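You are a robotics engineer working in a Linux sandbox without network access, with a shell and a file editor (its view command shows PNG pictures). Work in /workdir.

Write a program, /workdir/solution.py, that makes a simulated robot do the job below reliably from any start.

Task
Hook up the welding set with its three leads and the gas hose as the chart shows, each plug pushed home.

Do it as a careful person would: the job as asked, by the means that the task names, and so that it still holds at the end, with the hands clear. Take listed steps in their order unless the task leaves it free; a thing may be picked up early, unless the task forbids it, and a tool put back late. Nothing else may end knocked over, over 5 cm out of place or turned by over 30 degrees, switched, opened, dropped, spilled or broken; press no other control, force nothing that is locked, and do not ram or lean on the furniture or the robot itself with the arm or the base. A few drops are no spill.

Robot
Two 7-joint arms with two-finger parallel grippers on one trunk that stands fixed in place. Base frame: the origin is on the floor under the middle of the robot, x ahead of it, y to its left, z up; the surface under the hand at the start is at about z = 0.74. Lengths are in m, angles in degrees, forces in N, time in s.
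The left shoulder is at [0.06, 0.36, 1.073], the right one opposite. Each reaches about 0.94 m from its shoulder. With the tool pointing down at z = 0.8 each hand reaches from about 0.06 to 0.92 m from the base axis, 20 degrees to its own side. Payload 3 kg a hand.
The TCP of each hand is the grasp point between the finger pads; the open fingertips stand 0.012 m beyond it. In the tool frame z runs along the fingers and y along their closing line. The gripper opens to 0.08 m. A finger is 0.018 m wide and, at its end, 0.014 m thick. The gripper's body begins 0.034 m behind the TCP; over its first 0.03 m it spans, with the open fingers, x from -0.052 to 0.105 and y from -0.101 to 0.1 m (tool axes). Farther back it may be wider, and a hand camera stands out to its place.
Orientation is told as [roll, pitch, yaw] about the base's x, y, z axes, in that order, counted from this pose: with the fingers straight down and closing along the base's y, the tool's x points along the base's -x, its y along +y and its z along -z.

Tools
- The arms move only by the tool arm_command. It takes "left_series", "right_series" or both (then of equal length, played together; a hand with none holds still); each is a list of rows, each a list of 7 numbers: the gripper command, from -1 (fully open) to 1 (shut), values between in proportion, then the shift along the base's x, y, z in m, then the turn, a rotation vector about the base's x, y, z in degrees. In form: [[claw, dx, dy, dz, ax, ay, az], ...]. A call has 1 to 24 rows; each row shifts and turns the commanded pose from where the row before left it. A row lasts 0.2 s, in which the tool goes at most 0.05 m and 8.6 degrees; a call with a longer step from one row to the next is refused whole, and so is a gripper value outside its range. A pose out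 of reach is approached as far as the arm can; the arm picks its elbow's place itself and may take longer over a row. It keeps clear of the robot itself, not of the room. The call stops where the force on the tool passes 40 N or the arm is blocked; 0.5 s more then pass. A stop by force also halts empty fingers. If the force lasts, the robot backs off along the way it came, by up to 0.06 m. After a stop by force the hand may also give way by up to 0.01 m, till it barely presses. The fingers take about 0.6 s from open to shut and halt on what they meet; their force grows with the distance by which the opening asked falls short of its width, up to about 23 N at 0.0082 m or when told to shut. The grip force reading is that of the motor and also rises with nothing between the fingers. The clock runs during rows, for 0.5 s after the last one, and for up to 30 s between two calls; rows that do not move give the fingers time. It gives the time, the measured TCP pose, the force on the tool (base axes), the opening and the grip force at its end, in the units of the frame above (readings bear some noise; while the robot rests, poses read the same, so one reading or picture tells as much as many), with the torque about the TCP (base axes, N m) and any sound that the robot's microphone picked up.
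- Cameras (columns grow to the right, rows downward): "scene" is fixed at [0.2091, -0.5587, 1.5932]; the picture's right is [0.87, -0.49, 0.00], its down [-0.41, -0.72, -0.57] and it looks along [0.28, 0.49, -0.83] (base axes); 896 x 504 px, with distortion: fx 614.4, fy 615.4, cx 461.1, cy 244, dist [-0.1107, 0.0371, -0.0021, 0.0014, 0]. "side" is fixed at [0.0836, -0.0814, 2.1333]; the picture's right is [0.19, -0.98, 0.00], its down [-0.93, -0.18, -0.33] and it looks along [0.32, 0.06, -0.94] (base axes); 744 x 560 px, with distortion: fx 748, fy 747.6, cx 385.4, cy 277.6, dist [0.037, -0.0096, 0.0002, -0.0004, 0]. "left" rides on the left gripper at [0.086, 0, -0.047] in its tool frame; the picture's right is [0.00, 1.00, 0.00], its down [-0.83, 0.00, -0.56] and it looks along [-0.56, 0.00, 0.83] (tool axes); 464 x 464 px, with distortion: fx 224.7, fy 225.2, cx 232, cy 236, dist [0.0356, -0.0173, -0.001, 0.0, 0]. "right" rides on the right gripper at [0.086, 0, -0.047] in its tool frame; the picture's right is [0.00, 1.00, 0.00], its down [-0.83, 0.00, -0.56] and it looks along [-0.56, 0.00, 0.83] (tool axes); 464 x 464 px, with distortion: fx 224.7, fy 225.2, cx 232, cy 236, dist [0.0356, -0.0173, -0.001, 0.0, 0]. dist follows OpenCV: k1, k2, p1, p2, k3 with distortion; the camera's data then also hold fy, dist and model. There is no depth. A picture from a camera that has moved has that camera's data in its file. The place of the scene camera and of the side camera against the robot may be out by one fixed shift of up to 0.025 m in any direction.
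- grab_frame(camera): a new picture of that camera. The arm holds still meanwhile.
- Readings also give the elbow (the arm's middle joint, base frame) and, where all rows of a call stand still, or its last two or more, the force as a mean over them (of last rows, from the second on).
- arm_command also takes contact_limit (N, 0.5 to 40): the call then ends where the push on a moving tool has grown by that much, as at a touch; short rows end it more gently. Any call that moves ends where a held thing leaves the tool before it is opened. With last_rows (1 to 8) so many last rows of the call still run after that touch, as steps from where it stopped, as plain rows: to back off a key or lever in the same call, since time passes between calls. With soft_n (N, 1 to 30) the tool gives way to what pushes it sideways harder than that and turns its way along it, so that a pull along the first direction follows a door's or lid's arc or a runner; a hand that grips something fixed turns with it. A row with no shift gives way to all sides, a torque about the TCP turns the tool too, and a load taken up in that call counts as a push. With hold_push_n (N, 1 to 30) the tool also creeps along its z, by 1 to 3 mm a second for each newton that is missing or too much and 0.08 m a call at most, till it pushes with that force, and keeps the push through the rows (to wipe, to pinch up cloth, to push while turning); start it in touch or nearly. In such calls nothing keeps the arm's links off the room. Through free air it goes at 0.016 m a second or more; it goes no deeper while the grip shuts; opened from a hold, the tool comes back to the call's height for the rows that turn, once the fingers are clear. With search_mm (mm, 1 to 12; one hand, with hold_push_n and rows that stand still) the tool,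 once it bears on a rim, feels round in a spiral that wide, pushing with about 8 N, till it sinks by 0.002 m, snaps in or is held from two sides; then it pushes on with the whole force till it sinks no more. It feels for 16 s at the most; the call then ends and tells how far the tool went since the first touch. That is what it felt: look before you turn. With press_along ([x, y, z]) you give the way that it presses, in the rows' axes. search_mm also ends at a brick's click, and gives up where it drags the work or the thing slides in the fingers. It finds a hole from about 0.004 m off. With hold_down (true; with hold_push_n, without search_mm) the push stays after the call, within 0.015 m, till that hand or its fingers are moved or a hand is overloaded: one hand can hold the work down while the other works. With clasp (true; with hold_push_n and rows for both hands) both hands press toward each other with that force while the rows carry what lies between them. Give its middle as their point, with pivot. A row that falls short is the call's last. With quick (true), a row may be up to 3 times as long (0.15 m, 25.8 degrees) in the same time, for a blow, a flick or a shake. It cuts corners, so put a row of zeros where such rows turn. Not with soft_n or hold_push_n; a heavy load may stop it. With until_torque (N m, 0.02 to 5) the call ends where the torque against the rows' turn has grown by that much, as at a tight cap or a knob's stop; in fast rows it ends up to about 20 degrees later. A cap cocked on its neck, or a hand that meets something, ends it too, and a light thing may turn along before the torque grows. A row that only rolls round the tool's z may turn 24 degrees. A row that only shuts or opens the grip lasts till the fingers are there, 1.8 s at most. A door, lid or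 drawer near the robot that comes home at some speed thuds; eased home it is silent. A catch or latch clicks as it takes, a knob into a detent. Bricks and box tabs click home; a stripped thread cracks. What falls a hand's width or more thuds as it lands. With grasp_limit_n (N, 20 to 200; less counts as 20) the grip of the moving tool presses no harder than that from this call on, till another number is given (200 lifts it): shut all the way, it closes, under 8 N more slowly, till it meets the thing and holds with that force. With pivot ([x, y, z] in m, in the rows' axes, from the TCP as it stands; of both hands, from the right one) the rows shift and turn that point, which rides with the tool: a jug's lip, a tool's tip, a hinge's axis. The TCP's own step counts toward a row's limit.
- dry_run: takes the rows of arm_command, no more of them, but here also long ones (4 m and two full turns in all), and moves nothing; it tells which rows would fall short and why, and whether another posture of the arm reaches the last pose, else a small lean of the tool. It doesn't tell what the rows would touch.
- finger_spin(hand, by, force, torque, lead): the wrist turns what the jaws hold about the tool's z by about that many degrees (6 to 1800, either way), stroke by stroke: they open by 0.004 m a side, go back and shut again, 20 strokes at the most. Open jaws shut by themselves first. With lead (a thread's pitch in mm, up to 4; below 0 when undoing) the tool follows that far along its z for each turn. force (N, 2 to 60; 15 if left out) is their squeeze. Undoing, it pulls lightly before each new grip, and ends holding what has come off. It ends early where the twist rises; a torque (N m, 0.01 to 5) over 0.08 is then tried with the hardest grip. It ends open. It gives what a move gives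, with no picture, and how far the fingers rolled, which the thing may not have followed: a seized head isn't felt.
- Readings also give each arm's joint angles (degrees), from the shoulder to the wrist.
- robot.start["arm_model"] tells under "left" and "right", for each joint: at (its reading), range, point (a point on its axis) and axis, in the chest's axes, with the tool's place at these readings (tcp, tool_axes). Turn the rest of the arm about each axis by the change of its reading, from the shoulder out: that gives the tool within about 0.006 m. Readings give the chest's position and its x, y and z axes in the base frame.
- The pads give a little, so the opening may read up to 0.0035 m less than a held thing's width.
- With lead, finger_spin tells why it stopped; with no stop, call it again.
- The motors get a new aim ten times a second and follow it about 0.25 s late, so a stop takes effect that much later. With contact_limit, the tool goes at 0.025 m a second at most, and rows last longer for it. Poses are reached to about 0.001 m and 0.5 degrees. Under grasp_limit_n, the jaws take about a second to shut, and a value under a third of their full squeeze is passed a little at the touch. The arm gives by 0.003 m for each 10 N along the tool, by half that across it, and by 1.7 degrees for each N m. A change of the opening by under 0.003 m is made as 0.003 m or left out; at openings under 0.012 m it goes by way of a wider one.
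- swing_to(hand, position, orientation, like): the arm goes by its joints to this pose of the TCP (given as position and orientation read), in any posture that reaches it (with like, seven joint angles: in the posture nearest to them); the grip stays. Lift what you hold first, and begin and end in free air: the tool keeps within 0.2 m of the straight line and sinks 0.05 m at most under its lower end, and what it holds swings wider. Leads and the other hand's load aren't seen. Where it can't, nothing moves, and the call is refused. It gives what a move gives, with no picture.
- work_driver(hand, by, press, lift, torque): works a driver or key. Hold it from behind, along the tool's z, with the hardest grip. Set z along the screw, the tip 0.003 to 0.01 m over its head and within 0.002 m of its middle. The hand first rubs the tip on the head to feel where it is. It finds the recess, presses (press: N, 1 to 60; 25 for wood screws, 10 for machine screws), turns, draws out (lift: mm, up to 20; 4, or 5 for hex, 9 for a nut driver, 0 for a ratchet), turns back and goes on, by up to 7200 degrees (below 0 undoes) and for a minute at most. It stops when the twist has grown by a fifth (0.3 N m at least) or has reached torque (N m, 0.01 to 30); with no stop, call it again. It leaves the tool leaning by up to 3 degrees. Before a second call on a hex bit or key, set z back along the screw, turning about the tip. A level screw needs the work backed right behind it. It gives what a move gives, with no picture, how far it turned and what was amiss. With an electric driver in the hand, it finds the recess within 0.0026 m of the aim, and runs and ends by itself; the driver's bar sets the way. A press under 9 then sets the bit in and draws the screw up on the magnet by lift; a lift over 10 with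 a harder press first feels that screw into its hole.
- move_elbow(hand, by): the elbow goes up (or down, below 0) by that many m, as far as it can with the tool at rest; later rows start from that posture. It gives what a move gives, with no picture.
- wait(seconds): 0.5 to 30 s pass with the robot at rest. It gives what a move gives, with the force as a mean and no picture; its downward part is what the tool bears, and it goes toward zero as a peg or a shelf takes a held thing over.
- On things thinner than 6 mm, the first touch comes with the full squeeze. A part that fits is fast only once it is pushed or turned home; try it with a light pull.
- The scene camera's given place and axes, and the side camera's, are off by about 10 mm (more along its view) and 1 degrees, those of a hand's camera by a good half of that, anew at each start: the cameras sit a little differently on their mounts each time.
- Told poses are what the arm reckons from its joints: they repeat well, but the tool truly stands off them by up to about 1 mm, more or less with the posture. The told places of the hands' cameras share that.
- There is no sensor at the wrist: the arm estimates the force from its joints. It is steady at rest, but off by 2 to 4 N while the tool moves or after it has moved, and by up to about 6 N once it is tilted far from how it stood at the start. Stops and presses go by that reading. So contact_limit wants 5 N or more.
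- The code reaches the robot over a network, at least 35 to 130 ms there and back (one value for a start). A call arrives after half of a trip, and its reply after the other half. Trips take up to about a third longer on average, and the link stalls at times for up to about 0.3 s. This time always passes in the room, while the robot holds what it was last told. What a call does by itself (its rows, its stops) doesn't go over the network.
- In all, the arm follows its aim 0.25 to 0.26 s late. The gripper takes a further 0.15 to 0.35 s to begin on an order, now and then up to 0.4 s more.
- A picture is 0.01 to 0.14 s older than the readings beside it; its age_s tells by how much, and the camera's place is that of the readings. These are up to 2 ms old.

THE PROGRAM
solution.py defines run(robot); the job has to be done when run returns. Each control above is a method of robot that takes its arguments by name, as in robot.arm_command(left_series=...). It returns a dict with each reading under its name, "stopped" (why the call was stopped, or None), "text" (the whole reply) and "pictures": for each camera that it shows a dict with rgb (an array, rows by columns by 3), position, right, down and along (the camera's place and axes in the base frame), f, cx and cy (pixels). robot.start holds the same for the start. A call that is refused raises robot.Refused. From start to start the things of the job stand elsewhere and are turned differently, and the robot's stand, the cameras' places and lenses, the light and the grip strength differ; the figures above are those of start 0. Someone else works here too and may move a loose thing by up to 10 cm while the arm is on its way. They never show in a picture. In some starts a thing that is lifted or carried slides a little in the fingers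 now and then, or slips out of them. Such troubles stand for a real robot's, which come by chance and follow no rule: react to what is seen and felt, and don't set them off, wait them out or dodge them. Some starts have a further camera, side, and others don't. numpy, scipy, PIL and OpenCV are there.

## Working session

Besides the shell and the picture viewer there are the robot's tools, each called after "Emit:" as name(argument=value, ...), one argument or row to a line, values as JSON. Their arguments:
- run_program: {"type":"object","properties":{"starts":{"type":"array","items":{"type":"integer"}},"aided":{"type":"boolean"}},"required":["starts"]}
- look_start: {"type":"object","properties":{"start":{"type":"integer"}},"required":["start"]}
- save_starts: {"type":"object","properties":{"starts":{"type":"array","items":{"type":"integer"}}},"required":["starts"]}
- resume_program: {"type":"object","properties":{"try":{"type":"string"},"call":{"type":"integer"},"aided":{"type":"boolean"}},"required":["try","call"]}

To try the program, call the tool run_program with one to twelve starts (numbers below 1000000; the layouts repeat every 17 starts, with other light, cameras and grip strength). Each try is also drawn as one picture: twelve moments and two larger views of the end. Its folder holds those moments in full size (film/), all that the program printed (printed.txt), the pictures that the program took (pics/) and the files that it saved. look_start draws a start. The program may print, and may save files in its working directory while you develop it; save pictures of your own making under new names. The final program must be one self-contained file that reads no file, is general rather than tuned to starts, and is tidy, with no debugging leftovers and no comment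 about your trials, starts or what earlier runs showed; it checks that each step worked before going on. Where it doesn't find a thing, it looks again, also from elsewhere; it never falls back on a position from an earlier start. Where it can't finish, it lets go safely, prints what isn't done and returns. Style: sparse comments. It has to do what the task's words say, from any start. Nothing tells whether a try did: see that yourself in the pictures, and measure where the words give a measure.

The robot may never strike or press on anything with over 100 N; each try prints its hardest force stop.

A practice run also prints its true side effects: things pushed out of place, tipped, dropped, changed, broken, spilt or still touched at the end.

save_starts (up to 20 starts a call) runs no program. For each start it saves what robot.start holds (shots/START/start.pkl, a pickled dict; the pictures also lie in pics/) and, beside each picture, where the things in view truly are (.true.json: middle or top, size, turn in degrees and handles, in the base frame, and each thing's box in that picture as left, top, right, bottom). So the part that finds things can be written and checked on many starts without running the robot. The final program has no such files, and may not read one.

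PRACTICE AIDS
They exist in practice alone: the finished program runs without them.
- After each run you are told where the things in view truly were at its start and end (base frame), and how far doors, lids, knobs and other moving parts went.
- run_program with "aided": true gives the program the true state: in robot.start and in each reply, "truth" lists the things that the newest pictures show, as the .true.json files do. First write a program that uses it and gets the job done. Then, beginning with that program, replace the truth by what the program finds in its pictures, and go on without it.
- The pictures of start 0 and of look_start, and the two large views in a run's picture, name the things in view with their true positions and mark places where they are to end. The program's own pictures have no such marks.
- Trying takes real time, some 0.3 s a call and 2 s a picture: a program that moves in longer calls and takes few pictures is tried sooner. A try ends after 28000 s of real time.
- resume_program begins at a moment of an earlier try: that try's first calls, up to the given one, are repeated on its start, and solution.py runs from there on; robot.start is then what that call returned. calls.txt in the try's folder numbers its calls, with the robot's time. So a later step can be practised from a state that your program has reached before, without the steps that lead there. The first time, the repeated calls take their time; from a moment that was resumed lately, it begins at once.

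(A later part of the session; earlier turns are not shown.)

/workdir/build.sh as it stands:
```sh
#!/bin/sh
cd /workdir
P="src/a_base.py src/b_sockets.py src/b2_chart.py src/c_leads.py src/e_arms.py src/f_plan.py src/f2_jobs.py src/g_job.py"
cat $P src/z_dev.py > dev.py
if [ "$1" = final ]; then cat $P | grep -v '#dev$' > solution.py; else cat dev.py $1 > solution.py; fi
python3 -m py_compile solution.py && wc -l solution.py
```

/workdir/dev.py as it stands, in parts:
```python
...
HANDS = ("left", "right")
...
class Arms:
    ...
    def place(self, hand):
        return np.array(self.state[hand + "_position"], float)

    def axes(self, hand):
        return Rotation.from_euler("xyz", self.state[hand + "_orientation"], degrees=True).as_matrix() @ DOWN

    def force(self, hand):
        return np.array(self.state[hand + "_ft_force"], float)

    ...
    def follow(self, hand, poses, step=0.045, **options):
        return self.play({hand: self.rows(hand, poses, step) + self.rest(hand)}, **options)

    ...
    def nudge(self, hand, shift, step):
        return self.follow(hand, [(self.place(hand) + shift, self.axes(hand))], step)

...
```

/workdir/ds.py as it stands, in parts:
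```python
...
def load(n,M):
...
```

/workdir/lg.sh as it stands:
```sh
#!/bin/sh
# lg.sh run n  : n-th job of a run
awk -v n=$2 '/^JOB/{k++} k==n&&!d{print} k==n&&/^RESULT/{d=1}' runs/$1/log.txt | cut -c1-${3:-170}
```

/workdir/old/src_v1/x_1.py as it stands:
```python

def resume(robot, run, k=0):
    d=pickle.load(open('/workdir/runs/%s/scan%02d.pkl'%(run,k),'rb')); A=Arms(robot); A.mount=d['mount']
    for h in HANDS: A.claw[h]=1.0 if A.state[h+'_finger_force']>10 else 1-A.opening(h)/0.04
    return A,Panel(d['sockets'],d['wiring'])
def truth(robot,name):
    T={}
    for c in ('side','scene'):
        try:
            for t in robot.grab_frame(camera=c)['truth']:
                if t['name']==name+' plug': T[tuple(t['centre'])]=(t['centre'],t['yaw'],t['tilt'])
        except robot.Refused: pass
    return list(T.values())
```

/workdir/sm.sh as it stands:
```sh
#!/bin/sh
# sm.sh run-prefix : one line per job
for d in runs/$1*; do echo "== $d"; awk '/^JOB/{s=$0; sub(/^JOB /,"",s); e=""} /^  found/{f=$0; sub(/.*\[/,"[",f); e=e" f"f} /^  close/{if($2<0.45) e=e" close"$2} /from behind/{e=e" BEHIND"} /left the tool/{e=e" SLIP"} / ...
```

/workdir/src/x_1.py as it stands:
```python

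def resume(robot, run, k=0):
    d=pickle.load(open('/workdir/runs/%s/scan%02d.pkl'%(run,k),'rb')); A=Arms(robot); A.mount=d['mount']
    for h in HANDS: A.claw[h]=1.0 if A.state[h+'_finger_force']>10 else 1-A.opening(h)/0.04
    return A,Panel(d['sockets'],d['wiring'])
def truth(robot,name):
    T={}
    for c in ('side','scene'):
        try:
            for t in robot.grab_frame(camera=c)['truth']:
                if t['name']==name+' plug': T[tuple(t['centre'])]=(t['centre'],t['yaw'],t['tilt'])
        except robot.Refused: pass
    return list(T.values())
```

View /workdir/v/all.png

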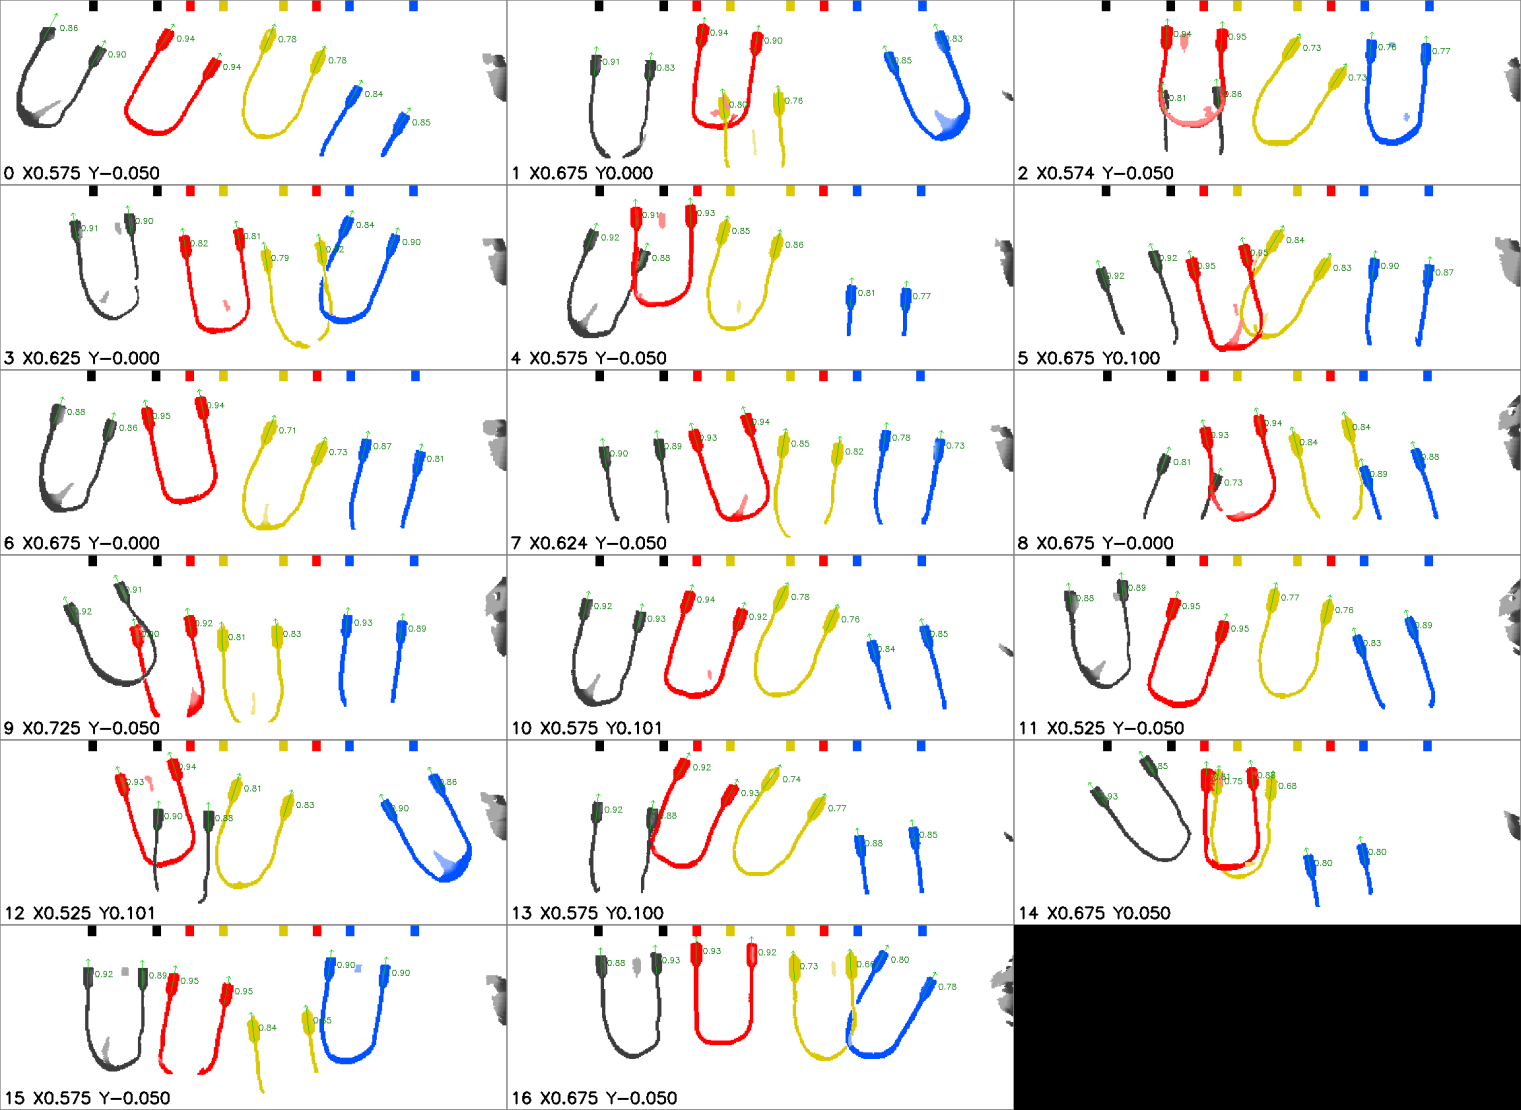

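```bash
cd /workdir && ./sm.sh 021 200; ./sm.sh 020 200
```

```text
== runs/021_start3
+ right red [0.5628 0.0295 0.7507] y7 q0.84->5 cost -0.60 tilt 28 f[-4.4 -1.3 2. ]
+ left red [0.5395 0.0773 0.7507] y44 q0.93->2 cost -0.60 tilt 28 f[ 0.6 -0.1 -1.9]
+ right blue [ 0.5523 -0.2705 0.7492] y-20 q0.85->7 cost -0.16 tilt 28 f[-4.5 -1.5 -0.5]
+ right blue [ 0.61 -0.1707 0.7492] y6 q0.91->6 cost -0.50 tilt 28 f[-3.9 -1.2 1.6]
- right TUG yellow [ 0.5169 -0.0185 0.7502] y36 q0.82->3 cost 1.48 tilt 0 at [ 0.434 -0.077 0.754] by [-0.028 -0.048 0.003] to yellow [ 0.5075 -0.1154 0.7502] y6 p0.0 q0.00
+ left black [0.5919 0.236 0.7507] y6 q0.90->1 cost -0.21 tilt 28 f[-3.5 -0.7 0.8]
+ right yellow [ 0.5124 -0.1002 0.7502] y15 q0.86->3 cost 1.61 tilt 28 f[-0.9 0.5 2.5] BEHIND
+ left black [0.5779 0.3452 0.7507] y26 q0.93->0 cost -0.60 tilt 28 f[-1.8 1.9 1.7]
- right yellow [ 0.5708 -0.1537 0.7818] y14 p-1.6 q0.91->4 cost 2.78 tilt 23 twist -10
- right TUG yellow [ 0.5688 -0.152 0.7841] y16 p-0.1 q0.87->4 cost 2.54 tilt 20 at [ 0.509 -0.172 0.788] by [-0.027 0.048 0.003] to yellow [ 0.5413 -0.1043 0.7841] y16 p-0.1 q0.00 touch
- right yellow [ 0.5657 -0.1517 0.7954] y20 p13.2 q0.90->4 cost 0.76 tilt 28 twist -10 f[-10.6 -0.4 -5.8]
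+ left yellow [ 0.5862 -0.1012 0.8049] y14 p7.3 q0.83->4 cost 0.33 tilt 28 f[-3.2 -3. 1.9]
END [0, 1, 2, 3, 4, 5, 6, 7]
== runs/021_start4
+ right red [0.5564 0.0831 0.7503] y3 q0.94->5 cost -0.60 tilt 28 f[-4. 1.2 -0.7]
- left black [0.5099 0.2641 0.7503] y-22 q0.94->0 cost -0.08 tilt 28 SHORT SHORT SHORT
+ left black [0.449 0.1326 0.7503] y-38 q0.93->1 cost 0.03 tilt 28 f[-4.2 1.9 0.7]
+ left black [0.5208 0.2813 0.7503] y25 q0.94->0 cost -0.05 tilt 23 f[-4.8 2.5 -1.3] BEHIND
- left TUG red [0.4907 0.0726 0.7503] y53 p-7.0 q0.94->2 cost 0.71 tilt 0 at [ 0.424 -0.003 0.766] by [-0.042 0.074 0.003] to red [0.477 0.103 0.7503] y23 p-7.0 q0.00 touch
- left red [0.4366 0.0475 0.7503] y53 p-9.9 q0.91->2 cost -0.35 tilt 28 twist -10 f[-14.8 5.6 -0.7]
- right TUG red [0.5127 0.0076 0.7503] y22 p-6.5 q0.92->2 cost 0.95 tilt 0 at [ 0.417 -0.022 0.768] by [0. 0.085 0.003] to red [0.5172 0.0581 0.7503] y2 p-6.5 q0.00
+ left blue [ 0.4054 -0.2225 0.7488] y-3 q0.80->6 cost 1.24 tilt 23 f[-3.3 -1.4 0.7] BEHIND SLIP
- right blue [ 0.4616 -0.4068 0.7488] y-48 p-12.8 q0.70->7 cost -0.60 tilt 28 SLIP
- right blue [ 0.4693 -0.4066 0.7488] y-46 p-11.2 q0.71->7 cost -0.05 tilt 23 SLIP
- right blue [ 0.4706 -0.4077 0.7488] y-46 p-9.7 q0.72->7 cost 0.50 tilt 18 f[-11.2 -1.9 -0.6] touch
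+ right blue [ 0.5234 -0.371 0.7488] y-23 q0.78->7 cost 1.08 tilt 12 f[-1. -1.7 1.4]
- left TUG red [ 0.49 -0.0113 0.7503] y19 q0.88->2 cost 1.82 tilt 0 at [ 0.412 -0.034 0.762] by [0. 0.085 0.003] to red [0.4929 0.0457 0.7503] y-1 p0.0 q0.00
- right TUG red [ 0.4945 -0.0229 0.7503] y13 q0.85->2 cost 2.43 tilt 0 at [ 0.369 -0.056 0.765] by [0.042 0.074 0.003] to red [0.537 0.0507 0.7503] y13 p0.0 q0.00
- left TUG red [ 0.4936 -0.0267 0.7503] y13 q0.91->2 cost 2.90 tilt 0 at [ 0.368 -0.059 0.765] by [0.043 0.074 0.003] to red [0.5361 0.0469 0.7503] y13 p0.0 q0.00
- right TUG red [ 0.4994 -0.0359 0.7503] y8 q0.88->2 cost 3.20 tilt 0 at [ 0.371 -0.057 0.766] by [0.043 0.074 0.003] to red [0.5419 0.0377 0.7503] y8 p0.0 q0.00
- left TUG red [ 0.5101 -0.0463 0.7503] y1 q0.84->2 cost 4.35 tilt 20 at [ 0.378 -0.055 0.766] by [0.048 0.027 0.003] to red [ 0.5577 -0.0188 0.7503] y1 p0.0 q0.00
- right TUG red [ 0.549 -0.0683 0.7503] y-15 q0.93->2 cost 4.68 tilt 20 at [ 0.434 -0.031 0.764] by [0. 0.085 0.003] to red [0.5548 0.0584 0.7503] y5 p0.0 q0.00
- left TUG red [ 0.5426 -0.1019 0.7503] y-27 q0.86->2 cost 5.31 tilt 20 at [ 0.437 -0.042 0.762] by [0. 0.085 0.003] to red [0.5581 0.0441 0.7503] y3 p0.0 q0.00
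- right TUG red [ 0.5483 -0.1243 0.7503] y-37 q0.83->2 cost 6.43 tilt 20 at [ 0.401 -0.06 0.76 ] by [0. 0.055 0.003] to red [0.5609 0.0129 0.7503] y-7 p0.0 q0.00
- left TUG red [ 0.5398 -0.0964 0.7503] y-22 q0.94->2 cost 6.39 tilt 20 at [ 0.428 -0.046 0.762] by [0. 0.085 0.003] to red [0.5502 0.0299 0.7503] y-2 p0.0 q0.00
- right TUG red [ 0.5406 -0.1439 0.7503] y-48 q0.76->2 cost 6.72 tilt 20 at [ 0.463 -0.05 0.762] by [-0.042 0.074 0.003] to red [ 0.5347 -0.0188 0.7503] y-18 p0.0 q0.00
- left TUG red [ 0.5272 -0.1636 0.7503] y-60 q0.75->2 cost 7.15 tilt 20 at [ 0.472 -0.054 0.763] by [-0.042 0.074 0.003] to red [ 0.5321 -0.0478 0.7503] y-30 p0.0 q0.00
- left TUG red [ 0.5176 -0.1704 0.7503] y-67 q0.74->2 cost 7.75 tilt 0 at [ 0.462 -0.049 0.763] by [-0.042 0.074 0.003] to red [ 0.5281 -0.0528 0.7503] y-37 p0.0 q0.00
- right TUG yellow [ 0.4794 -0.1581 0.7539] y-59 p4.6 q0.57->4 cost 7.57 tilt 0 at [ 0.384 -0.034 0.754] by [0.026 0.015 0.003] to yellow [ 0.5548 -0.0789 0.7539] y-29 p4.6 q0.00
- right TUG yellow [ 0.4697 -0.1621 0.7498] y-79 q0.77->3 cost 3.92 tilt 0 at [ 0.393 -0.014 0.754] by [-0.042 0.074 0.003] to yellow [ 0.491 -0.0304 0.7498] y-49 p0.0 q0.00
+ right red [ 0.4884 -0.1692 0.7503] y-71 q0.82->2 cost 3.87 tilt 28 twist 10 f[-8.3 -2.4 -4.2]
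+ right yellow [ 0.414 -0.1377 0.7498] y-51 q0.83->4 cost 0.38 tilt 28 twist -10 f[-0.3 1. 1.7]
+ right yellow [ 0.5435 -0.0331 0.7498] y-6 q0.80->3 cost -0.04 tilt 28 f[-3.3 1.8 0.1]
END [0, 1, 2, 3, 4, 5, 6, 7]
== runs/021_start5
+ left red [0.5573 0.2456 0.7505] y13 q0.97->2 cost -0.25 tilt 28 f[-1.9 0.7 0. ]
+ left black [0.5715 0.3191 0.7505] y18 q0.93->1 cost -0.16 tilt 28 f[-4.2 0.7 -0.4] BEHIND
+ left black [0.5725 0.4597 0.7505] y44 q0.93->0 cost -0.45 tilt 28 f[-2.8 1.2 -0.2]
+ right blue [ 0.5446 -0.2059 0.749 ] y-6 q0.87->7 cost -0.10 tilt 28 f[-6.3 0.4 3.7]
+ right blue [ 0.598 -0.0496 0.749 ] y32 q0.93->6 cost -0.60 tilt 28 f[-4. -0.2 2.1]
- left TUG red [0.6243 0.0976 0.7505] y-18 q0.85->5 cost 0.82 tilt 0 at [0.465 0.189 0.761] by [ 0. -0.085 0.003] to red [0.6243 0.0126 0.7505] y-18 p0.0 q0.00 touch
- right TUG red [0.603 0.074 0.7505] y-30 q0.89->5 cost 1.78 tilt 0 at [0.46 0.194 0.754] by [ 0. -0.055 0.003] to red [0.644 0.1067 0.7505] y-0 p0.0 q0.00 touch
- left red [0.5951 0.0666 0.7505] y-37 q0.93->5 cost 1.90 tilt 28 f[-7.8 -1.1 -0.4] BEHIND SLIP
+ right SEAT 5 tilt 28 cost -1.00 touch
+ left yellow [0.6038 0.0271 0.75 ] y-41 q0.77->3 cost 0.19 tilt 23 f[-4.2 1. 0.6] BEHIND
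- left TUG yellow [ 0.5573 -0.017 0.7647] y-46 p-8.4 q0.93->4 cost 2.44 tilt 20 at [0.468 0.129 0.781] by [0. 0.03 0.003] to yellow [0.6185 0.0772 0.7647] y-16 p-8.4 q0.00
- left TUG yellow [ 0.5545 -0.0181 0.75 ] y-46 q0.86->4 cost 1.18 tilt 0 at [0.463 0.089 0.754] by [0.015 0.026 0.003] to yellow [0.6107 0.0677 0.75 ] y-16 p0.0 q0.00
+ left yellow [0.603 0.0406 0.75 ] y-27 q0.79->4 cost -0.17 tilt 23 f[-3.2 1. 1.5]
END [0, 1, 2, 3, 4, 5, 6, 7]
== runs/021_start8
- right red [0.6094 0.0179 0.7546] y12 p6.6 q0.91->5 cost -0.43 tilt 23 f[-13.3 9.8 5.6]
+ left black [0.4987 0.0923 0.7507] y-23 q0.82->1 cost 0.08 tilt 28 f[-5. 1.7 -1.8] BEHIND
+ left black [0.6613 0.2675 0.7507] y-6 q0.79->0 cost -0.58 tilt 28 f[-4.3 3. -1. ] BEHIND
+ right blue [ 0.5467 -0.2787 0.7492] y19 q0.93->7 cost 0.35 tilt 28 f[-2.7 -2.2 0.2]
+ right blue [ 0.5243 -0.1686 0.7492] y45 q0.88->6 cost -0.14 tilt 28 f[-8.8 -0.6 1.6]
+ right yellow [ 0.5729 -0.0491 0.7502] y15 q0.83->3 cost 2.72 tilt 28 f[-2.7 0.6 -0.8]
+ right red [ 0.6276 -0.0819 0.7507] y2 q0.94->5 cost 0.03 tilt 28 f[-3.1 0.7 0.6]
- left TUG red [0.5869 0.0784 0.7507] y48 q0.93->2 cost 0.81 tilt 0 at [0.528 0.022 0.754] by [ 0.026 -0.015 0.003] to red [0.633 0.0265 0.7507] y18 p0.0 q0.00
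- left red [0.6293 0.0341 0.7507] y27 q0.95->2 cost 0.44 tilt 28 rise 0.034 f[-12. 5.7 -0.8]
- left TUG red [0.624 0.1004 0.7507] y36 q0.93->2 cost 1.82 tilt 20 at [0.504 0.026 0.77 ] by [0. 0.085 0.003] to red [0.6452 0.1152 0.7507] y6 p0.0 q0.00 touch SLIP
- right TUG red [0.6188 0.083 0.7507] y31 q0.91->2 cost 2.59 tilt 20 at [0.49 0.019 0.764] by [0. 0.055 0.003] to red [0.6188 0.138 0.7507] y31 p0.0 q0.00
- left red [0.6056 0.0982 0.7507] y40 q0.91->2 cost 2.31 tilt 23 touch
- right TUG yellow [ 0.6188 -0.1409 0.7502] y-34 q0.79->4 cost 3.01 tilt 20 at [ 0.535 -0.079 0.757] by [-0.027 0.048 0.003] to yellow [ 0.611 -0.0432 0.7502] y-4 p0.0 q0.00
+ right yellow [ 0.6337 -0.0822 0.7502] y-19 q0.75->4 cost 2.03 tilt 28 f[-2.7 0.7 0.7]
- right red [0.6023 0.0904 0.759 ] y47 p4.1 q0.93->2 cost 3.99 tilt 28 twist -10
- right TUG red [0.6046 0.0903 0.7575] y46 p2.3 q0.91->2 cost 2.66 tilt 0 at [0.544 0.038 0.756] by [0. 0.085 0.003] to red [0.6227 0.1378 0.7575] y16 p2.3 q0.00 touch
- left TUG red [0.6589 0.0154 0.7555] y-4 p8.4 q0.92->2 cost 6.75 tilt 0 at [0.494 0.005 0.763] by [-0.042 0.074 0.003] to red [0.6164 0.089 0.7555] y-4 p8.4 q0.00 touch STOP49
- left TUG red [ 0.6485 -0.0501 0.7507] y-30 q0.88->2 cost 5.64 tilt 20 at [ 0.578 -0.004 0.757] by [-0.048 -0.028 0.003] to red [ 0.6009 -0.0776 0.7507] y-30 p0.0 q0.00 touch touch touch
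- right TUG red [ 0.649 -0.0689 0.7507] y-27 q0.82->2 cost 4.66 tilt 0 at [ 0.491 -0.016 0.772] by [-0.042 0.074 0.003] to red [0.612 0.0907 0.7507] y3 p0.0 q0.00 touch
- right red [ 0.6596 -0.0107 0.7507] y-11 q0.91->2 cost 3.22 tilt 23 rise 0.034 f[-14. 4.4 -3.2]
- left red [0.6415 0.1069 0.7507] y28 q0.92->2 cost 2.66 tilt 23 touch
- left red [0.6496 0.088 0.7507] y21 q0.92->2 cost 6.53 tilt 28 twist -10 touch touch heard: pop
- right TUG red [0.6359 0.0904 0.7507] y23 q0.75->2 cost 5.02 tilt 20 at [0.577 0.066 0.757] by [-0.027 0.048 0.003] to red [0.6133 0.1163 0.7507] y3 p0.0 q0.00
- left TUG red [0.6346 0.0965 0.7507] y23 q0.75->2 cost 5.45 tilt 20 at [0.558 0.063 0.757] by [-0.042 0.074 0.003] to red [0.5991 0.1418 0.7507] y3 p0.0 q0.00
- right TUG red [ 0.6546 -0.0232 0.7507] y-39 q0.70->2 cost 5.94 tilt 20 at [0.588 0.028 0.757] by [-0.042 0.074 0.003] to red [0.6287 0.0907 0.7507] y-9 p0.0 q0.00
- left TUG red [0.6532 0.0144 0.7507] y-21 q0.77->2 cost 6.32 tilt 0 at [0.577 0.044 0.755] by [-0.042 0.074 0.003] to red [0.6162 0.116 0.7507] y-1 p0.0 q0.00
- left TUG yellow [ 0.6727 -0.0114 0.7502] y-23 p-13.4 q0.61->3 cost 3.86 tilt 20 at [0.598 0.018 0.768] by [-0.074 0.042 0.003] to yellow [0.6046 0.0583 0.7502] y-3 p-13.4 q0.00
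- left TUG yellow [0.6433 0.0394 0.7502] y-4 p-15.7 q0.70->3 cost 3.49 tilt 0 at [0.567 0.043 0.772] by [-0.027 0.048 0.003] to yellow [0.6158 0.0871 0.7502] y-4 p-15.7 q0.00
- right TUG yellow [0.6552 0.023 0.7502] y-14 p-15.9 q0.69->3 cost 3.98 tilt 0 at [0.578 0.039 0.771] by [-0.027 0.048 0.003] to yellow [0.6277 0.0706 0.7502] y-14 p-15.9 q0.00
- right TUG yellow [0.6579 0.0195 0.7502] y-16 p-15.7 q0.68->3 cost 4.50 tilt 20 at [0.58 0.039 0.77 ] by [-0.048 0.028 0.003] to yellow [0.6122 0.075 0.7502] y4 p-15.7 q0.00
+ left yellow [0.6412 0.0444 0.7502] y-2 p-16.5 q0.72->3 cost 3.33 tilt 28 f[-2.9 -0.2 1.1]
- right red [ 0.6512 -0.0214 0.7507] y-36 q0.91->2 cost 4.74 tilt 23 twist 10 rise 0.034
- right red [ 0.6523 -0.0219 0.7507] y-36 q0.91->2 cost 4.78 tilt 28 twist 10 rise 0.034 f[-13.7 2.1 -6.3]
- left red [0.658 0.0832 0.7507] y10 q0.89->2 cost 5.90 tilt 28 touch touch touch touch heard: pop
- right TUG red [0.6537 0.0524 0.7507] y0 q0.76->2 cost 6.89 tilt 0 at [0.571 0.052 0.755] by [-0.042 0.074 0.003] to red [0.6112 0.126 0.7507] y0 p0.0 q0.00
- left TUG red [ 0.6559 -0.0225 0.7554] y-35 p8.3 q0.69->2 cost 10.03 tilt 0 at [0.587 0.02 0.755] by [-0.042 0.074 0.003] to red [0.6255 0.0914 0.7554] y-5 p8.3 q0.00
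END [0, 1, 4, 5, 6, 7]
== runs/020_start1
+ right red [0.6329 0.0057 0.7504] y-9 q0.95->5 cost -0.55 tilt 28 f[-4.7 1. 1.5]
+ left red [0.6376 0.0731 0.7504] y31 q0.92->2 cost -0.55 tilt 28 f[-3.4 -2.8 -0. ]
+ right blue [ 0.5952 -0.2395 0.7489] y23 q0.90->6 cost -0.21 tilt 28 f[-5.6 0.3 1.4]
- right blue [ 0.6392 -0.3461 0.7489] y-22 q0.88->7 cost -0.60 tilt 28 f[-7.1 1. -0.5] BEHIND
+ right SEAT 7 tilt 23 cost -0.85
+ left black [0.5809 0.2092 0.7504] y-4 q0.87->1 cost -0.15 tilt 28 f[-5.4 -2. 1.4]
+ left black [0.6086 0.3369 0.7504] y30 q0.89->0 cost -0.04 tilt 28 f[-5.3 -0.7 -1.7] SHORT
- right yellow [ 0.5348 -0.0655 0.7499] y-14 q0.76->4 cost -0.05 tilt 28 f[-10.2 -1.1 2.8]
- left yellow [0.6278 0.0576 0.7499] y5 p-20.8 q0.82->3 cost -0.06 tilt 28 f[-3.4 -0.6 2.7] BEHIND
+ right SEAT 3 tilt 28 cost -1.00
- right TUG yellow [ 0.6178 -0.0699 0.7499] y-18 q0.73->4 cost 0.77 tilt 20 at [ 0.501 -0.026 0.757] by [-0.048 -0.028 0.003] to yellow [ 0.5782 -0.0548 0.7499] y2 p0.0 q0.00
- left yellow [ 0.5357 -0.1037 0.7499] y-50 q0.76->4 cost 0.14 tilt 28 rise 0.034 f[-1.6 -0.6 1.7] BEHIND
+ right SEAT 4 tilt 23 cost -0.85
- left SEAT 1 tilt 28 cost -1.00
- left SEAT 2 tilt 28 cost -1.00 STOP43
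- right SEAT 2 tilt 28 cost 0.00 STOP41
- right SEAT 3 tilt 28 cost -1.00
- right SEAT 1 tilt 28 cost 0.00 STOP41
- left SEAT 3 tilt 23 cost 0.15
- left SEAT 1 tilt 23 cost 1.15
- left SEAT 2 tilt 23 cost 1.15 STOP42
- right SEAT 3 tilt 23 cost 1.15
- left SEAT 0 tilt 28 cost -1.00 STOP41
- left SEAT 0 tilt 23 cost 0.15
- left SEAT 0 tilt 18 cost 1.30
END [4, 5, 6, 7]
== runs/020_start10
- left red [0.4924 0.1346 0.7503] y-18 q0.95->5 cost -0.60 tilt 28 f[-4.1 1.4 1. ] BEHIND
+ right SEAT 5 tilt 28 cost -1.00
+ left red [0.5048 0.1764 0.7503] y40 q0.96->2 cost -0.60 tilt 28 f[-3. -2. -1.1]
+ left black [0.4889 0.3271 0.7503] y-13 q0.92->1 cost -0.19 tilt 28 f[-4.1 -0.5 1.2]
- left black [0.5171 0.4416 0.7503] y28 q0.95->0 cost -0.60 tilt 28 SHORT
+ left black [0.5171 0.4416 0.7503] y28 q0.95->0 cost -0.05 tilt 23 f[-3.7 2. -1.8]
+ right blue [ 0.4606 -0.2078 0.7488] y16 q0.87->7 cost 0.06 tilt 23 f[-6.8 0.5 0.2]
- right blue [ 0.4644 -0.0567 0.7488] y36 q0.87->6 cost -0.59 tilt 28 f[-5.4 1.6 1.9] BEHIND
- left SEAT 1 tilt 28 cost -1.00
- left SEAT 0 tilt 23 cost -0.85 STOP41
+ left SEAT 6 tilt 28 cost -1.00
+ left yellow [0.5299 0.0553 0.7498] y-24 q0.76->3 cost 0.14 tilt 28 f[-3.1 -1.7 0.8]
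- left TUG yellow [ 0.4882 -0.0424 0.7498] y-41 q0.88->4 cost 0.65 tilt 0 at [0.397 0.038 0.754] by [0. 0.055 0.003] to yellow [0.5164 0.0688 0.7498] y-11 p0.0 q0.00
+ left yellow [0.5179 0.0512 0.7498] y-15 q0.77->4 cost -0.28 tilt 23 f[-3.1 -1.8 1.2]
- left SEAT 1 tilt 23 cost 0.15
- left SEAT 0 tilt 18 cost 0.30
- right SEAT 1 tilt 28 cost 1.00 STOP40
- left SEAT 0 tilt 28 cost 1.00 STOP42
- left black [ 0.2679 -0.0189 0.7579] y94 p-0.9 q0.66->0 cost 28.07 tilt 12 twist -10 close-0.03
END [2, 3, 4, 5, 6, 7]
== runs/020_start11
+ right red [0.4204 0.0311 0.7508] y-15 q0.94->5 cost -0.60 tilt 28 f[-4.9 -0.5 -1.9]
- left red [0.441 0.0343 0.7508] y44 q0.92->2 cost -0.60 tilt 28 f[-12.3 -5. 0.3]
- left black [0.4985 0.2262 0.7508] y5 q0.88->1 cost -0.29 tilt 28 f[-3.9 0.1 -3.2] BEHIND
+ right SEAT 1 tilt 28 cost -1.00
+ left black [0.4759 0.3276 0.7508] y34 q0.92->0 cost -0.58 tilt 28 f[-3.1 1. -0.3]
- right red [0.4716 0.0213 0.7508] y31 q0.96->2 cost -0.20 tilt 28 f[-3.8 -1.1 -4. ] BEHIND
+ left SEAT 2 tilt 23 cost -0.85
- right yellow [ 0.4784 -0.0628 0.7503] y-10 q0.79->3 cost 0.01 tilt 23 f[-3. -0.2 3.1] BEHIND
+ left SEAT 3 tilt 28 cost -1.00
- left blue [ 0.3935 -0.2173 0.7493] y19 q0.93->6 cost 0.08 tilt 23 SLIP
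- right TUG yellow [ 0.4563 -0.1686 0.7503] y-31 q0.78->4 cost 0.64 tilt 0 at [ 0.341 -0.089 0.755] by [-0.015 0.026 0.003] to yellow [ 0.4656 -0.0743 0.7503] y-1 p0.0 q0.00
+ right yellow [ 0.4615 -0.1065 0.7503] y-16 q0.77->4 cost -0.33 tilt 28 f[-1.5 0.5 -1. ]
+ left blue [ 0.4277 -0.3152 0.7493] y19 q0.92->7 cost 0.81 tilt 23 twist -20 f[-8.9 1.7 1.6]
+ right blue [ 0.4189 -0.1822 0.7493] y44 q0.93->6 cost 0.75 tilt 23 twist 20 f[-8.6 -0.4 0.2]
END [0, 1, 2, 3, 4, 5, 6, 7]
== runs/020_start2
- right red [0.5401 0.0357 0.75 ] y-3 q0.96->5 cost -0.40 tilt 23 f[-13.7 4.6 2.4]
+ left red [ 0.5082 -0.0193 0.75 ] y12 q0.94->2 cost -0.41 tilt 28 f[-4.6 0.9 0.7]
- right blue [ 0.5129 -0.3508 0.7485] y-4 q0.84->7 cost -0.11 tilt 28 f[-5.3 0.6 2.6] BEHIND
+ right SEAT 7 tilt 23 cost -0.85
- right blue [ 0.529 -0.2294 0.7485] y16 q0.87->6 cost -0.60 tilt 28 SHORT SHORT
+ right blue [ 0.5291 -0.229 0.7485] y17 q0.87->6 cost -0.05 tilt 23 f[-5.3 0.9 2.1]
+ right black [0.4245 0.148 0.75 ] y4 q0.92->0 cost -0.25 tilt 28 f[-7.2 -0.3 -2.1]
- left TUG black [0.4377 0.0414 0.75 ] y-62 q0.90->1 cost 0.59 tilt 20 at [0.407 0.098 0.758] by [0.042 0.074 0.003] to black [0.5043 0.1378 0.75 ] y-32 p0.0 q0.00
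+ left black [0.5284 0.1233 0.75 ] y-19 q0.93->1 cost -0.40 tilt 28 f[-4.6 -0.7 1. ]
- right TUG red [ 0.499 -0.1219 0.75 ] y-43 q0.75->5 cost 1.04 tilt 0 at [ 0.401 -0.051 0.767] by [0.015 0.026 0.003] to red [ 0.5363 -0.0377 0.75 ] y-13 p0.0 q0.00
- left TUG red [ 0.5384 -0.0537 0.75 ] y-16 q0.73->5 cost 1.27 tilt 0 at [ 0.401 -0.027 0.769] by [ 0. -0.085 0.003] to red [ 0.5384 -0.1387 0.75 ] y-16 p0.0 q0.00
- right red [ 0.5259 -0.0771 0.75 ] y-22 q0.93->5 cost -0.15 tilt 28 f[-5.1 1.2 1.3] BEHIND
+ left SEAT 5 tilt 28 cost -1.00
- right yellow [ 0.5475 -0.0232 0.7495] y-4 q0.71->3 cost 0.35 tilt 28 f[-1.9 1.1 1.5] BEHIND
+ left SEAT 3 tilt 28 cost -1.00
+ right yellow [ 0.4539 -0.2069 0.7495] y-57 q0.84->4 cost -0.11 tilt 28 rise 0.034 f[-3.3 0.2 1.2]
END [0, 1, 2, 3, 4, 5, 6, 7]
```

```bash
cd /workdir && ./lg.sh 021_start8 1 220; grep -n -E "^ *[0-9]+" runs/021_start8/calls.txt | sed -n 60,125p | cut -c1-110
```

```text
JOB right red [0.6094 0.0179 0.7546] y12 p6.6 q0.91->5 cost -0.43 tilt 23 twist 0 w 0.040 rise 0.003
     t85.8 r [0.5434 0.0024 0.8143] [0.0, -29.5, 12.3] F [-0.1, 0.4, 0.9] o 0.0401 0.1  
  close 0.69
     t88.5 r [0.5623 0.0076 0.7788] [0.0, -29.5, 12.4] F [0.3, 0.6, 0.8] o 0.0401 0.1  
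     t90.3 r [0.5756 0.0105 0.7583] [0.0, -29.5, 12.4] F [-0.1, -0.5, 1.3] o 0.0401 0.0  
     t92.2 r [0.5756 0.0105 0.7583] [0.0, -29.5, 12.9] F [0.5, -0.2, 1.0] o 0.0197 42.0  
     t100.7 r [ 0.6197 -0.1201  0.7982] [-0.1, -23.2, -0.1] F [-0.6, -1.0, 0.9] o 0.0197 41.8  
     t101.9 r [ 0.6241 -0.12    0.7986] [-0.1, -23.2, -0.2] F [-1.8, -0.1, -0.7] o 0.0197 42.0  
     t115.6 r [ 0.6278 -0.1098  0.8038] [-0.4, -22.5, 0.3] F [-9.7, 0.1, -2.1] o 0.0192 42.7  ['the right tool went since the first touch: [0.0005, 0.0095, 0.0056]']
  found red right [-13.3   9.8   5.6]
     t118.2 r [ 0.5849 -0.1106  0.8059] [-0.2, -23.0, -0.1] F [-0.9, 0.2, 0.6] o 0.0192 42.1  
     t121.1 r [ 0.5845 -0.1102  0.7595] [-0.7, -22.7, 0.6] F [0.6, 0.0, 1.1] o 0.0192 41.8  
     t123.0 r [ 0.5845 -0.1102  0.7595] [-0.7, -22.7, 0.6] F [0.5, -0.2, 1.6] o 0.0343 0.1  
     t127.4 r [ 0.5613 -0.1095  0.8445] [-0.7, -22.7, 0.6] F [-1.0, -0.6, 0.5] o 0.0343 0.0  
RESULT 5 False
60:60 90.3 s arm_command
61:61 92.2 s arm_command
62:62 100.7 s arm_command
63:63 101.9 s arm_command
64:64 115.6 s arm_command
65:65 118.2 s arm_command
66:66 121.1 s arm_command
67:67 123.0 s arm_command
68:68 127.4 s arm_command
69:69 128.9 s arm_command
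70:70 132.1 s arm_command
71:71 137.5 s swing_to
72:72 141.2 s arm_command
73:73 141.4 s grab_frame
74:74 141.6 s grab_frame
75:75 143.9 s arm_command
76:76 144.2 s grab_frame
77:77 144.4 s grab_frame
78:78 146.3 s arm_command
79:79 146.4 s grab_frame
80:80 146.7 s grab_frame
81:81 148.5 s arm_command
82:82 148.7 s grab_frame
83:83 148.9 s grab_frame
84:84 151.1 s arm_command
85:85 151.3 s grab_frame
86:86 151.5 s grab_frame
87:87 155.3 s arm_command
88:88 161.6 s dry_run
89:89 161.7 s dry_run
90:90 166.1 s arm_command
91:91 166.2 s grab_frame
92:92 168.7 s arm_command
93:93 170.8 s arm_command
94:94 172.7 s arm_command
95:95 182.2 s arm_command
96:96 183.2 s arm_command
97:97 188.7 s arm_command
98:98 190.1 s arm_command
99:99 191.6 s arm_command
100:100 193.0 s arm_command
101:101 194.4 s arm_command
102:102 195.7 s arm_command
103:103 197.6 s arm_command
104:104 199.8 s arm_command
105:105 201.7 s arm_command
106:106 203.1 s arm_command
107:107 204.6 s arm_command
108:108 206.0 s arm_command
109:109 207.4 s arm_command
110:110 208.9 s arm_command
111:111 210.3 s arm_command
112:112 211.6 s arm_command
113:113 213.7 s arm_command
114:114 218.2 s arm_command
115:115 219.6 s arm_command
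116:116 222.5 s arm_command
117:117 227.9 s swing_to
118:118 231.6 s arm_command
119:119 231.8 s grab_frame
120:120 232.0 s grab_frame
121:121 234.2 s arm_command
122:122 234.3 s grab_frame
123:123 234.5 s grab_frame
124:124 236.4 s arm_command
125:125 236.6 s grab_frame
```

```bash
cd /workdir && cat > /tmp/x.py <<'E'
exec(open('/workdir/src/x_1.py').read())
def run(robot):
    import glob
    t=robot.start['time_s']
    cases={100.7:('021_start8','right','red',5)}
    print('t',t)
    for h in HANDS: print(h, robot.start[h+'_position'], robot.start[h+'_orientation'], robot.start[h+'_ft_force'], robot.start[h+'_ft_torque'])
    for t in robot.start.get('truth',[]):
        if 'plug' in t['name']: print(t['name'],t['centre'],t['yaw'],t['tilt'])
    print(truth(robot,'red'))
    for h in HANDS: robot.grab_frame(camera=h)
E
./build.sh /tmp/x.py; for r in 020_start2:9[45] 021_start4:41[456] 020_start11:15[678]; do grep -E " ${r#*:}\.[0-9] s" runs/${r%:*}/calls.txt; done; ./lg.sh 020_start2 1 200;  ./lg.sh 021_start4 6 200; ./lg.sh 020_start11 2 200; ./lg.sh 021_start8 9 200; python3 -c "
import pickle
for r in ('021_start8','020_start2','021_start4','020_start11'): print(r,pickle.load(open('runs/%s/scan00.pkl'%r,'rb'))['sockets'][[2,5]].round(4).tolist())"
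```

```text
1094 solution.py
61 94.5 s arm_command
62 95.7 s arm_command
247 415.4 s arm_command
248 416.5 s arm_command
97 157.0 s arm_command
98 158.1 s arm_command
JOB right red [0.5401 0.0357 0.75  ] y-3 p0.0 q0.96->5 cost -0.40 tilt 23 twist 0 w 0.040 rise 0.003
     t76.9 r [0.4803 0.0389 0.8163] [0.2, -22.9, -3.0] F [-1.7, -0.4, -2.3] o 0.0399 0.0  
  close 0.58
     t79.4 r [0.4959 0.038  0.7806] [-0.4, -23.1, -2.8] F [-1.6, -0.1, -1.2] o 0.0399 0.1  
     t81.4 r [0.5046 0.038  0.7574] [0.2, -22.8, -3.0] F [-0.7, -0.8, -1.0] o 0.0399 0.0  
     t83.2 r [0.5048 0.037  0.7572] [0.2, -22.8, -3.0] F [-1.4, 0.0, -1.4] o 0.0195 36.0  
     t94.5 r [ 0.5178 -0.17    0.7966] [0.0, -23.1, 0.0] F [-2.6, -1.0, -2.2] o 0.0195 36.1  
     t95.7 r [ 0.522  -0.1705  0.7973] [0.0, -23.1, 0.0] F [-2.7, -0.5, -3.0] o 0.0195 36.4  
     t112.8 r [ 0.5259 -0.1657  0.7993] [0.0, -22.7, 0.2] F [-7.9, -2.1, -5.8] o 0.0195 35.8  ['the right tool went since the first touch: [0.0007, 0.0046, 0.0025]']
  found red right [-13.7   4.6   2.4]
     t115.5 r [ 0.4819 -0.1661  0.8001] [0.2, -23.2, 0.0] F [-1.0, -2.2, -3.1] o 0.0195 36.0  
     t118.1 r [ 0.4823 -0.1655  0.7608] [-0.1, -22.5, 0.1] F [-1.8, 0.7, 2.2] o 0.0195 35.4  
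     t119.8 r [ 0.482  -0.1655  0.7597] [-0.1, -22.5, 0.1] F [-1.6, 0.6, -1.1] o 0.0343 0.0  
     t124.2 r [ 0.459  -0.1653  0.8451] [-0.1, -22.5, 0.1] F [-0.1, -1.3, -3.5] o 0.0343 0.0  
RESULT 5 False
JOB left red [0.4366 0.0475 0.7503] y53 p-9.9 q0.91->2 cost -0.35 tilt 28 twist -10 w 0.046 rise 0.003
     t402.0 l [0.4016 0.0076 0.8248] [0.3, -18.1, 42.7] F [0.1, -2.2, 0.8] o 0.046 0.0  
  close 0.72
     t404.5 l [0.4114 0.016  0.7872] [-0.2, -17.9, 42.9] F [0.2, -2.4, 1.2] o 0.046 0.1  
     t406.5 l [0.4168 0.0202 0.7636] [-0.2, -17.9, 42.9] F [-0.3, -1.1, 1.0] o 0.046 0.0  
     t408.4 l [0.417  0.0204 0.7635] [0.1, -18.0, 42.9] F [0.1, -1.2, 1.2] o 0.0195 34.0  
     t415.4 l [0.5183 0.0702 0.7972] [0.1, -28.1, 0.0] F [1.2, -2.5, -1.4] o 0.0195 33.8  
     t416.5 l [0.5227 0.0699 0.7982] [0.1, -28.1, 0.0] F [0.8, -3.2, -0.8] o 0.0195 34.3  
     t433.7 l [0.5249 0.0754 0.7969] [-0.7, -27.7, -0.1] F [-5.3, -3.3, -4.1] o 0.0195 33.9  ['the left tool went since the first touch: [0.0011, 0.0058, -0.0009]']
  found red left [-14.8   5.6  -0.7]
     t436.2 l [0.483  0.076  0.7981] [-0.7, -27.7, 0.2] F [1.7, -1.8, -0.9] o 0.0195 33.8  
     t438.6 l [0.4827 0.0758 0.76  ] [-0.9, -27.7, 0.0] F [1.2, -3.3, 0.1] o 0.0195 33.8  
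     t440.2 l [0.4828 0.076  0.7598] [-0.7, -28.2, -0.1] F [1.1, -2.8, -0.6] o 0.0347 0.5  
     t444.6 l [0.4547 0.0771 0.8419] [-0.7, -28.1, -0.1] F [1.4, -0.5, -1.3] o 0.0344 0.2  
RESULT 2 False
JOB left red [0.441  0.0343 0.7508] y44 p0.0 q0.92->2 cost -0.60 tilt 28 twist 0 w 0.040 rise 0.003
     t144.7 l [ 0.3942 -0.0118  0.8149] [-0.1, -28.0, 44.3] F [-0.6, 1.2, 2.4] o 0.04 0.0  
  close 0.76
     t147.1 l [0.4075 0.0019 0.7801] [-0.2, -28.0, 44.3] F [0.8, 1.4, 3.6] o 0.04 0.1  
     t149.2 l [0.4165 0.0097 0.7579] [-0.2, -28.0, 44.3] F [0.6, -0.8, 2.8] o 0.04 0.1  
     t151.0 l [0.4165 0.0097 0.758 ] [-0.2, -27.9, 44.3] F [0.6, -0.7, 3.1] o 0.0198 33.1  
     t157.0 l [0.468  0.0706 0.7985] [0.2, -28.1, 0.1] F [0.1, -0.2, 2.2] o 0.0192 33.0  
     t158.1 l [0.4714 0.0703 0.7982] [0.2, -28.0, 0.0] F [-4.2, -1.9, 1.4] o 0.0192 33.0  
     t175.1 l [0.4776 0.0653 0.7988] [-1.8, -28.0, 0.7] F [-8.2, 1.5, 1.1] o 0.0192 33.0  ['the left tool went since the first touch: [0.0063, -0.0048, 0.0007]']
  found red left [-12.3  -5.    0.3]
     t178.5 l [0.4311 0.0651 0.7988] [-1.9, -28.1, 0.9] F [0.0, 1.3, 1.0] o 0.0192 33.4  
     t180.9 l [0.4308 0.0651 0.7609] [-1.6, -28.0, 0.5] F [1.2, -0.5, 2.7] o 0.0192 33.1  
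     t183.3 l [0.4311 0.0646 0.7614] [-1.6, -28.0, 0.5] F [-0.1, 1.1, 2.2] o 0.0346 0.1  
     t187.6 l [0.403  0.0673 0.8426] [-1.6, -28.0, 0.4] F [-1.8, 2.9, 0.8] o 0.0342 0.1  
RESULT 2 False
JOB left red [0.6293 0.0341 0.7507] y27 p0.0 q0.95->2 cost 0.44 tilt 28 twist 0 w 0.040 rise 0.034
     t678.6 l [0.5708 0.0054 0.8155] [0.0, -28.0, 27.8] F [-0.7, 0.5, -0.8] o 0.0401 0.2  
  close 0.63
     t681.2 l [0.5884 0.0127 0.7798] [0.0, -28.0, 27.3] F [-1.2, 0.1, -0.1] o 0.0401 0.1  
     t683.1 l [0.5977 0.0179 0.7578] [0.0, -28.0, 27.4] F [0.3, -0.3, 1.1] o 0.0401 0.1  
     t685.0 l [0.5977 0.0179 0.7579] [0.0, -28.0, 27.4] F [0.4, -0.5, 1.1] o 0.0202 42.0  
     t694.3 l [0.6197 0.1182 0.798 ] [0.1, -28.4, 0.1] F [-1.3, -0.2, -0.2] o 0.0202 41.8  
     t695.4 l [0.623  0.119  0.7984] [0.0, -27.6, 0.1] F [-0.9, -0.2, -1.9] o 0.0202 42.5  
     t712.8 l [0.6278 0.1244 0.7971] [-0.2, -27.2, 0.1] F [-9.0, -2.1, -5.3] o 0.0194 41.5  ['the left tool went since the first touch: [0.0015, 0.0054, -0.0004]']
  found red left [-12.    5.7  -0.8]
     t715.6 l [0.5833 0.1248 0.799 ] [-0.4, -27.7, 0.5] F [1.3, -0.2, -2.5] o 0.0194 41.9  
     t718.0 l [0.5831 0.1254 0.7605] [-0.1, -27.0, -0.1] F [1.1, -0.7, 1.2] o 0.0194 42.7  
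     t719.9 l [0.5831 0.1254 0.7605] [-0.1, -27.1, 0.0] F [0.7, -0.2, -0.1] o 0.0346 0.8  
     t724.3 l [0.5555 0.126  0.843 ] [-0.1, -27.0, -0.1] F [-1.3, 1.3, -2.8] o 0.0343 0.1  
RESULT 2 False
021_start8 [[0.6753, 0.1187, 0.7907], [0.6751, -0.1196, 0.7906]]
020_start2 [[0.5744, 0.0699, 0.7904], [0.5749, -0.1703, 0.7898]]
021_start4 [[0.5747, 0.0698, 0.7904], [0.5741, -0.1698, 0.7904]]
020_start11 [[0.5246, 0.0703, 0.7913], [0.5256, -0.17, 0.7903]]
```

Emit:
resume_program(
  try="runs/021_start8",
  call=62,
  aided=true,
)

```text
start 8: the program ran to its end; ended at 101 s after 4 calls; force stops 0; side effects: ws red b is still touched; picture: runs/022_start8/film.png
truly, at the start (base frame, m): black lead middle [0.4, 0.185, 0.746]; black plug middle [0.522, 0.195, 0.75], turned -111.0 degrees; black plug middle [0.485, 0.098, 0.75], turned -111.0 degrees; red lead middle [0.477, 0.047, 0.756]; red plug middle [0.572, 0.117, 0.751], turned -79.0 degrees; red plug middle [0.595, 0.015, 0.753], turned -77.0 degrees; yellow lead middle [0.464, -0.129, 0.745]; yellow plug middle [0.556, -0.053, 0.75], turned -74.0 degrees; yellow plug middle [0.585, -0.153, 0.75], turned -74.0 degrees; blue hose middle [0.41, -0.27, 0.745]; blue plug middle [0.499, -0.186, 0.748], turned -72.0 degrees; blue plug middle [0.532, -0.284, 0.748], turned -71.0 degrees
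truly, at the end (base frame, m): black lead middle [0.4, 0.185, 0.746]; black plug middle [0.522, 0.195, 0.75], turned -111.0 degrees; black plug middle [0.485, 0.097, 0.75], turned -112.0 degrees; red lead middle [0.508, -0.055, 0.775]; red plug middle [0.573, 0.072, 0.751], turned -47.0 degrees; red plug middle [0.639, -0.12, 0.791], turned -90.0 degrees; yellow lead middle [0.464, -0.129, 0.745]; yellow plug middle [0.556, -0.053, 0.75], turned -74.0 degrees; yellow plug middle [0.585, -0.153, 0.75], turned -74.0 degrees; blue hose middle [0.41, -0.27, 0.745]; blue plug middle [0.499, -0.186, 0.748], turned -72.0 degrees; blue plug middle [0.532, -0.284, 0.748], turned -71.0 degrees; job card middle [0.21, 0.72, 0.96], turned 0.0 degrees; long rib middle [0.62, -0.474, 0.769], turned 0.0 degrees; long apron middle [0.62, -0.508, 0.769], turned 0.0 degrees; long rib middle [0.62, -0.542, 0.769], turned 0.0 degrees
t 100.7
left [0.3793, 0.5007, 1.1205] [0.0, 0.1, -0.3] [-0.4, 1.5, 0.0] [-0.17, 0.1, 0.04]
right [0.6197, -0.1198, 0.7984] [-0.1, -23.2, -0.1] [-0.6, -1.0, 0.9] [0.01, -0.19, 0.13]
black plug [0.522, 0.195, 0.75] -111.0 90
black plug [0.485, 0.097, 0.75] -112.0 90
red plug [0.573, 0.072, 0.751] -47.0 90
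red plug [0.639, -0.12, 0.791] -90.0 92
yellow plug [0.556, -0.053, 0.75] -74.0 90
yellow plug [0.585, -0.153, 0.75] -74.0 90
blue plug [0.499, -0.186, 0.748] -72.0 90
blue plug [0.532, -0.284, 0.748] -71.0 90
[([0.573, 0.072, 0.751], -47.0, 90), ([0.639, -0.12, 0.791], -90.0, 92)]
```

```bash
cd /workdir && cat > /tmp/x.py <<'E'
exec(open('/workdir/src/x_1.py').read())
def run(robot):
    A,P=resume(robot,'021_start8'); h='right'; k=5
    p0,ax=A.place(h),A.axes(h)
    def st(tag): print(tag,((A.place(h)-p0)*1000).round(1),A.state[h+'_ft_force'],A.state[h+'_ft_torque'])
    st('start')
    # poke map
    for dz in (-3,-2,-1,0,1):
        line=[]
        for dy in (-1.5,0,1.5):
            o=np.array([0,dy,dz])/1000
            A.follow(h,[(p0+o+(0.004,0,0),ax)],0.004)
            f0=A.force(h)
            A.follow(h,[(p0+o+(0.0105,0,0),ax)],0.0015)
            line.append('%s x%.1f F%s'%(((A.place(h)-p0)*1000).round(1)[1:],(A.place(h)-p0)[0]*1000,(A.force(h)-f0).round(0)))
            A.nudge(h,(-0.0065,0,0),0.004)
        print(dz,' | '.join(line))
    print(truth(robot,'red'))
E
./build.sh /tmp/x.py
```

```text
1101 solution.py
```

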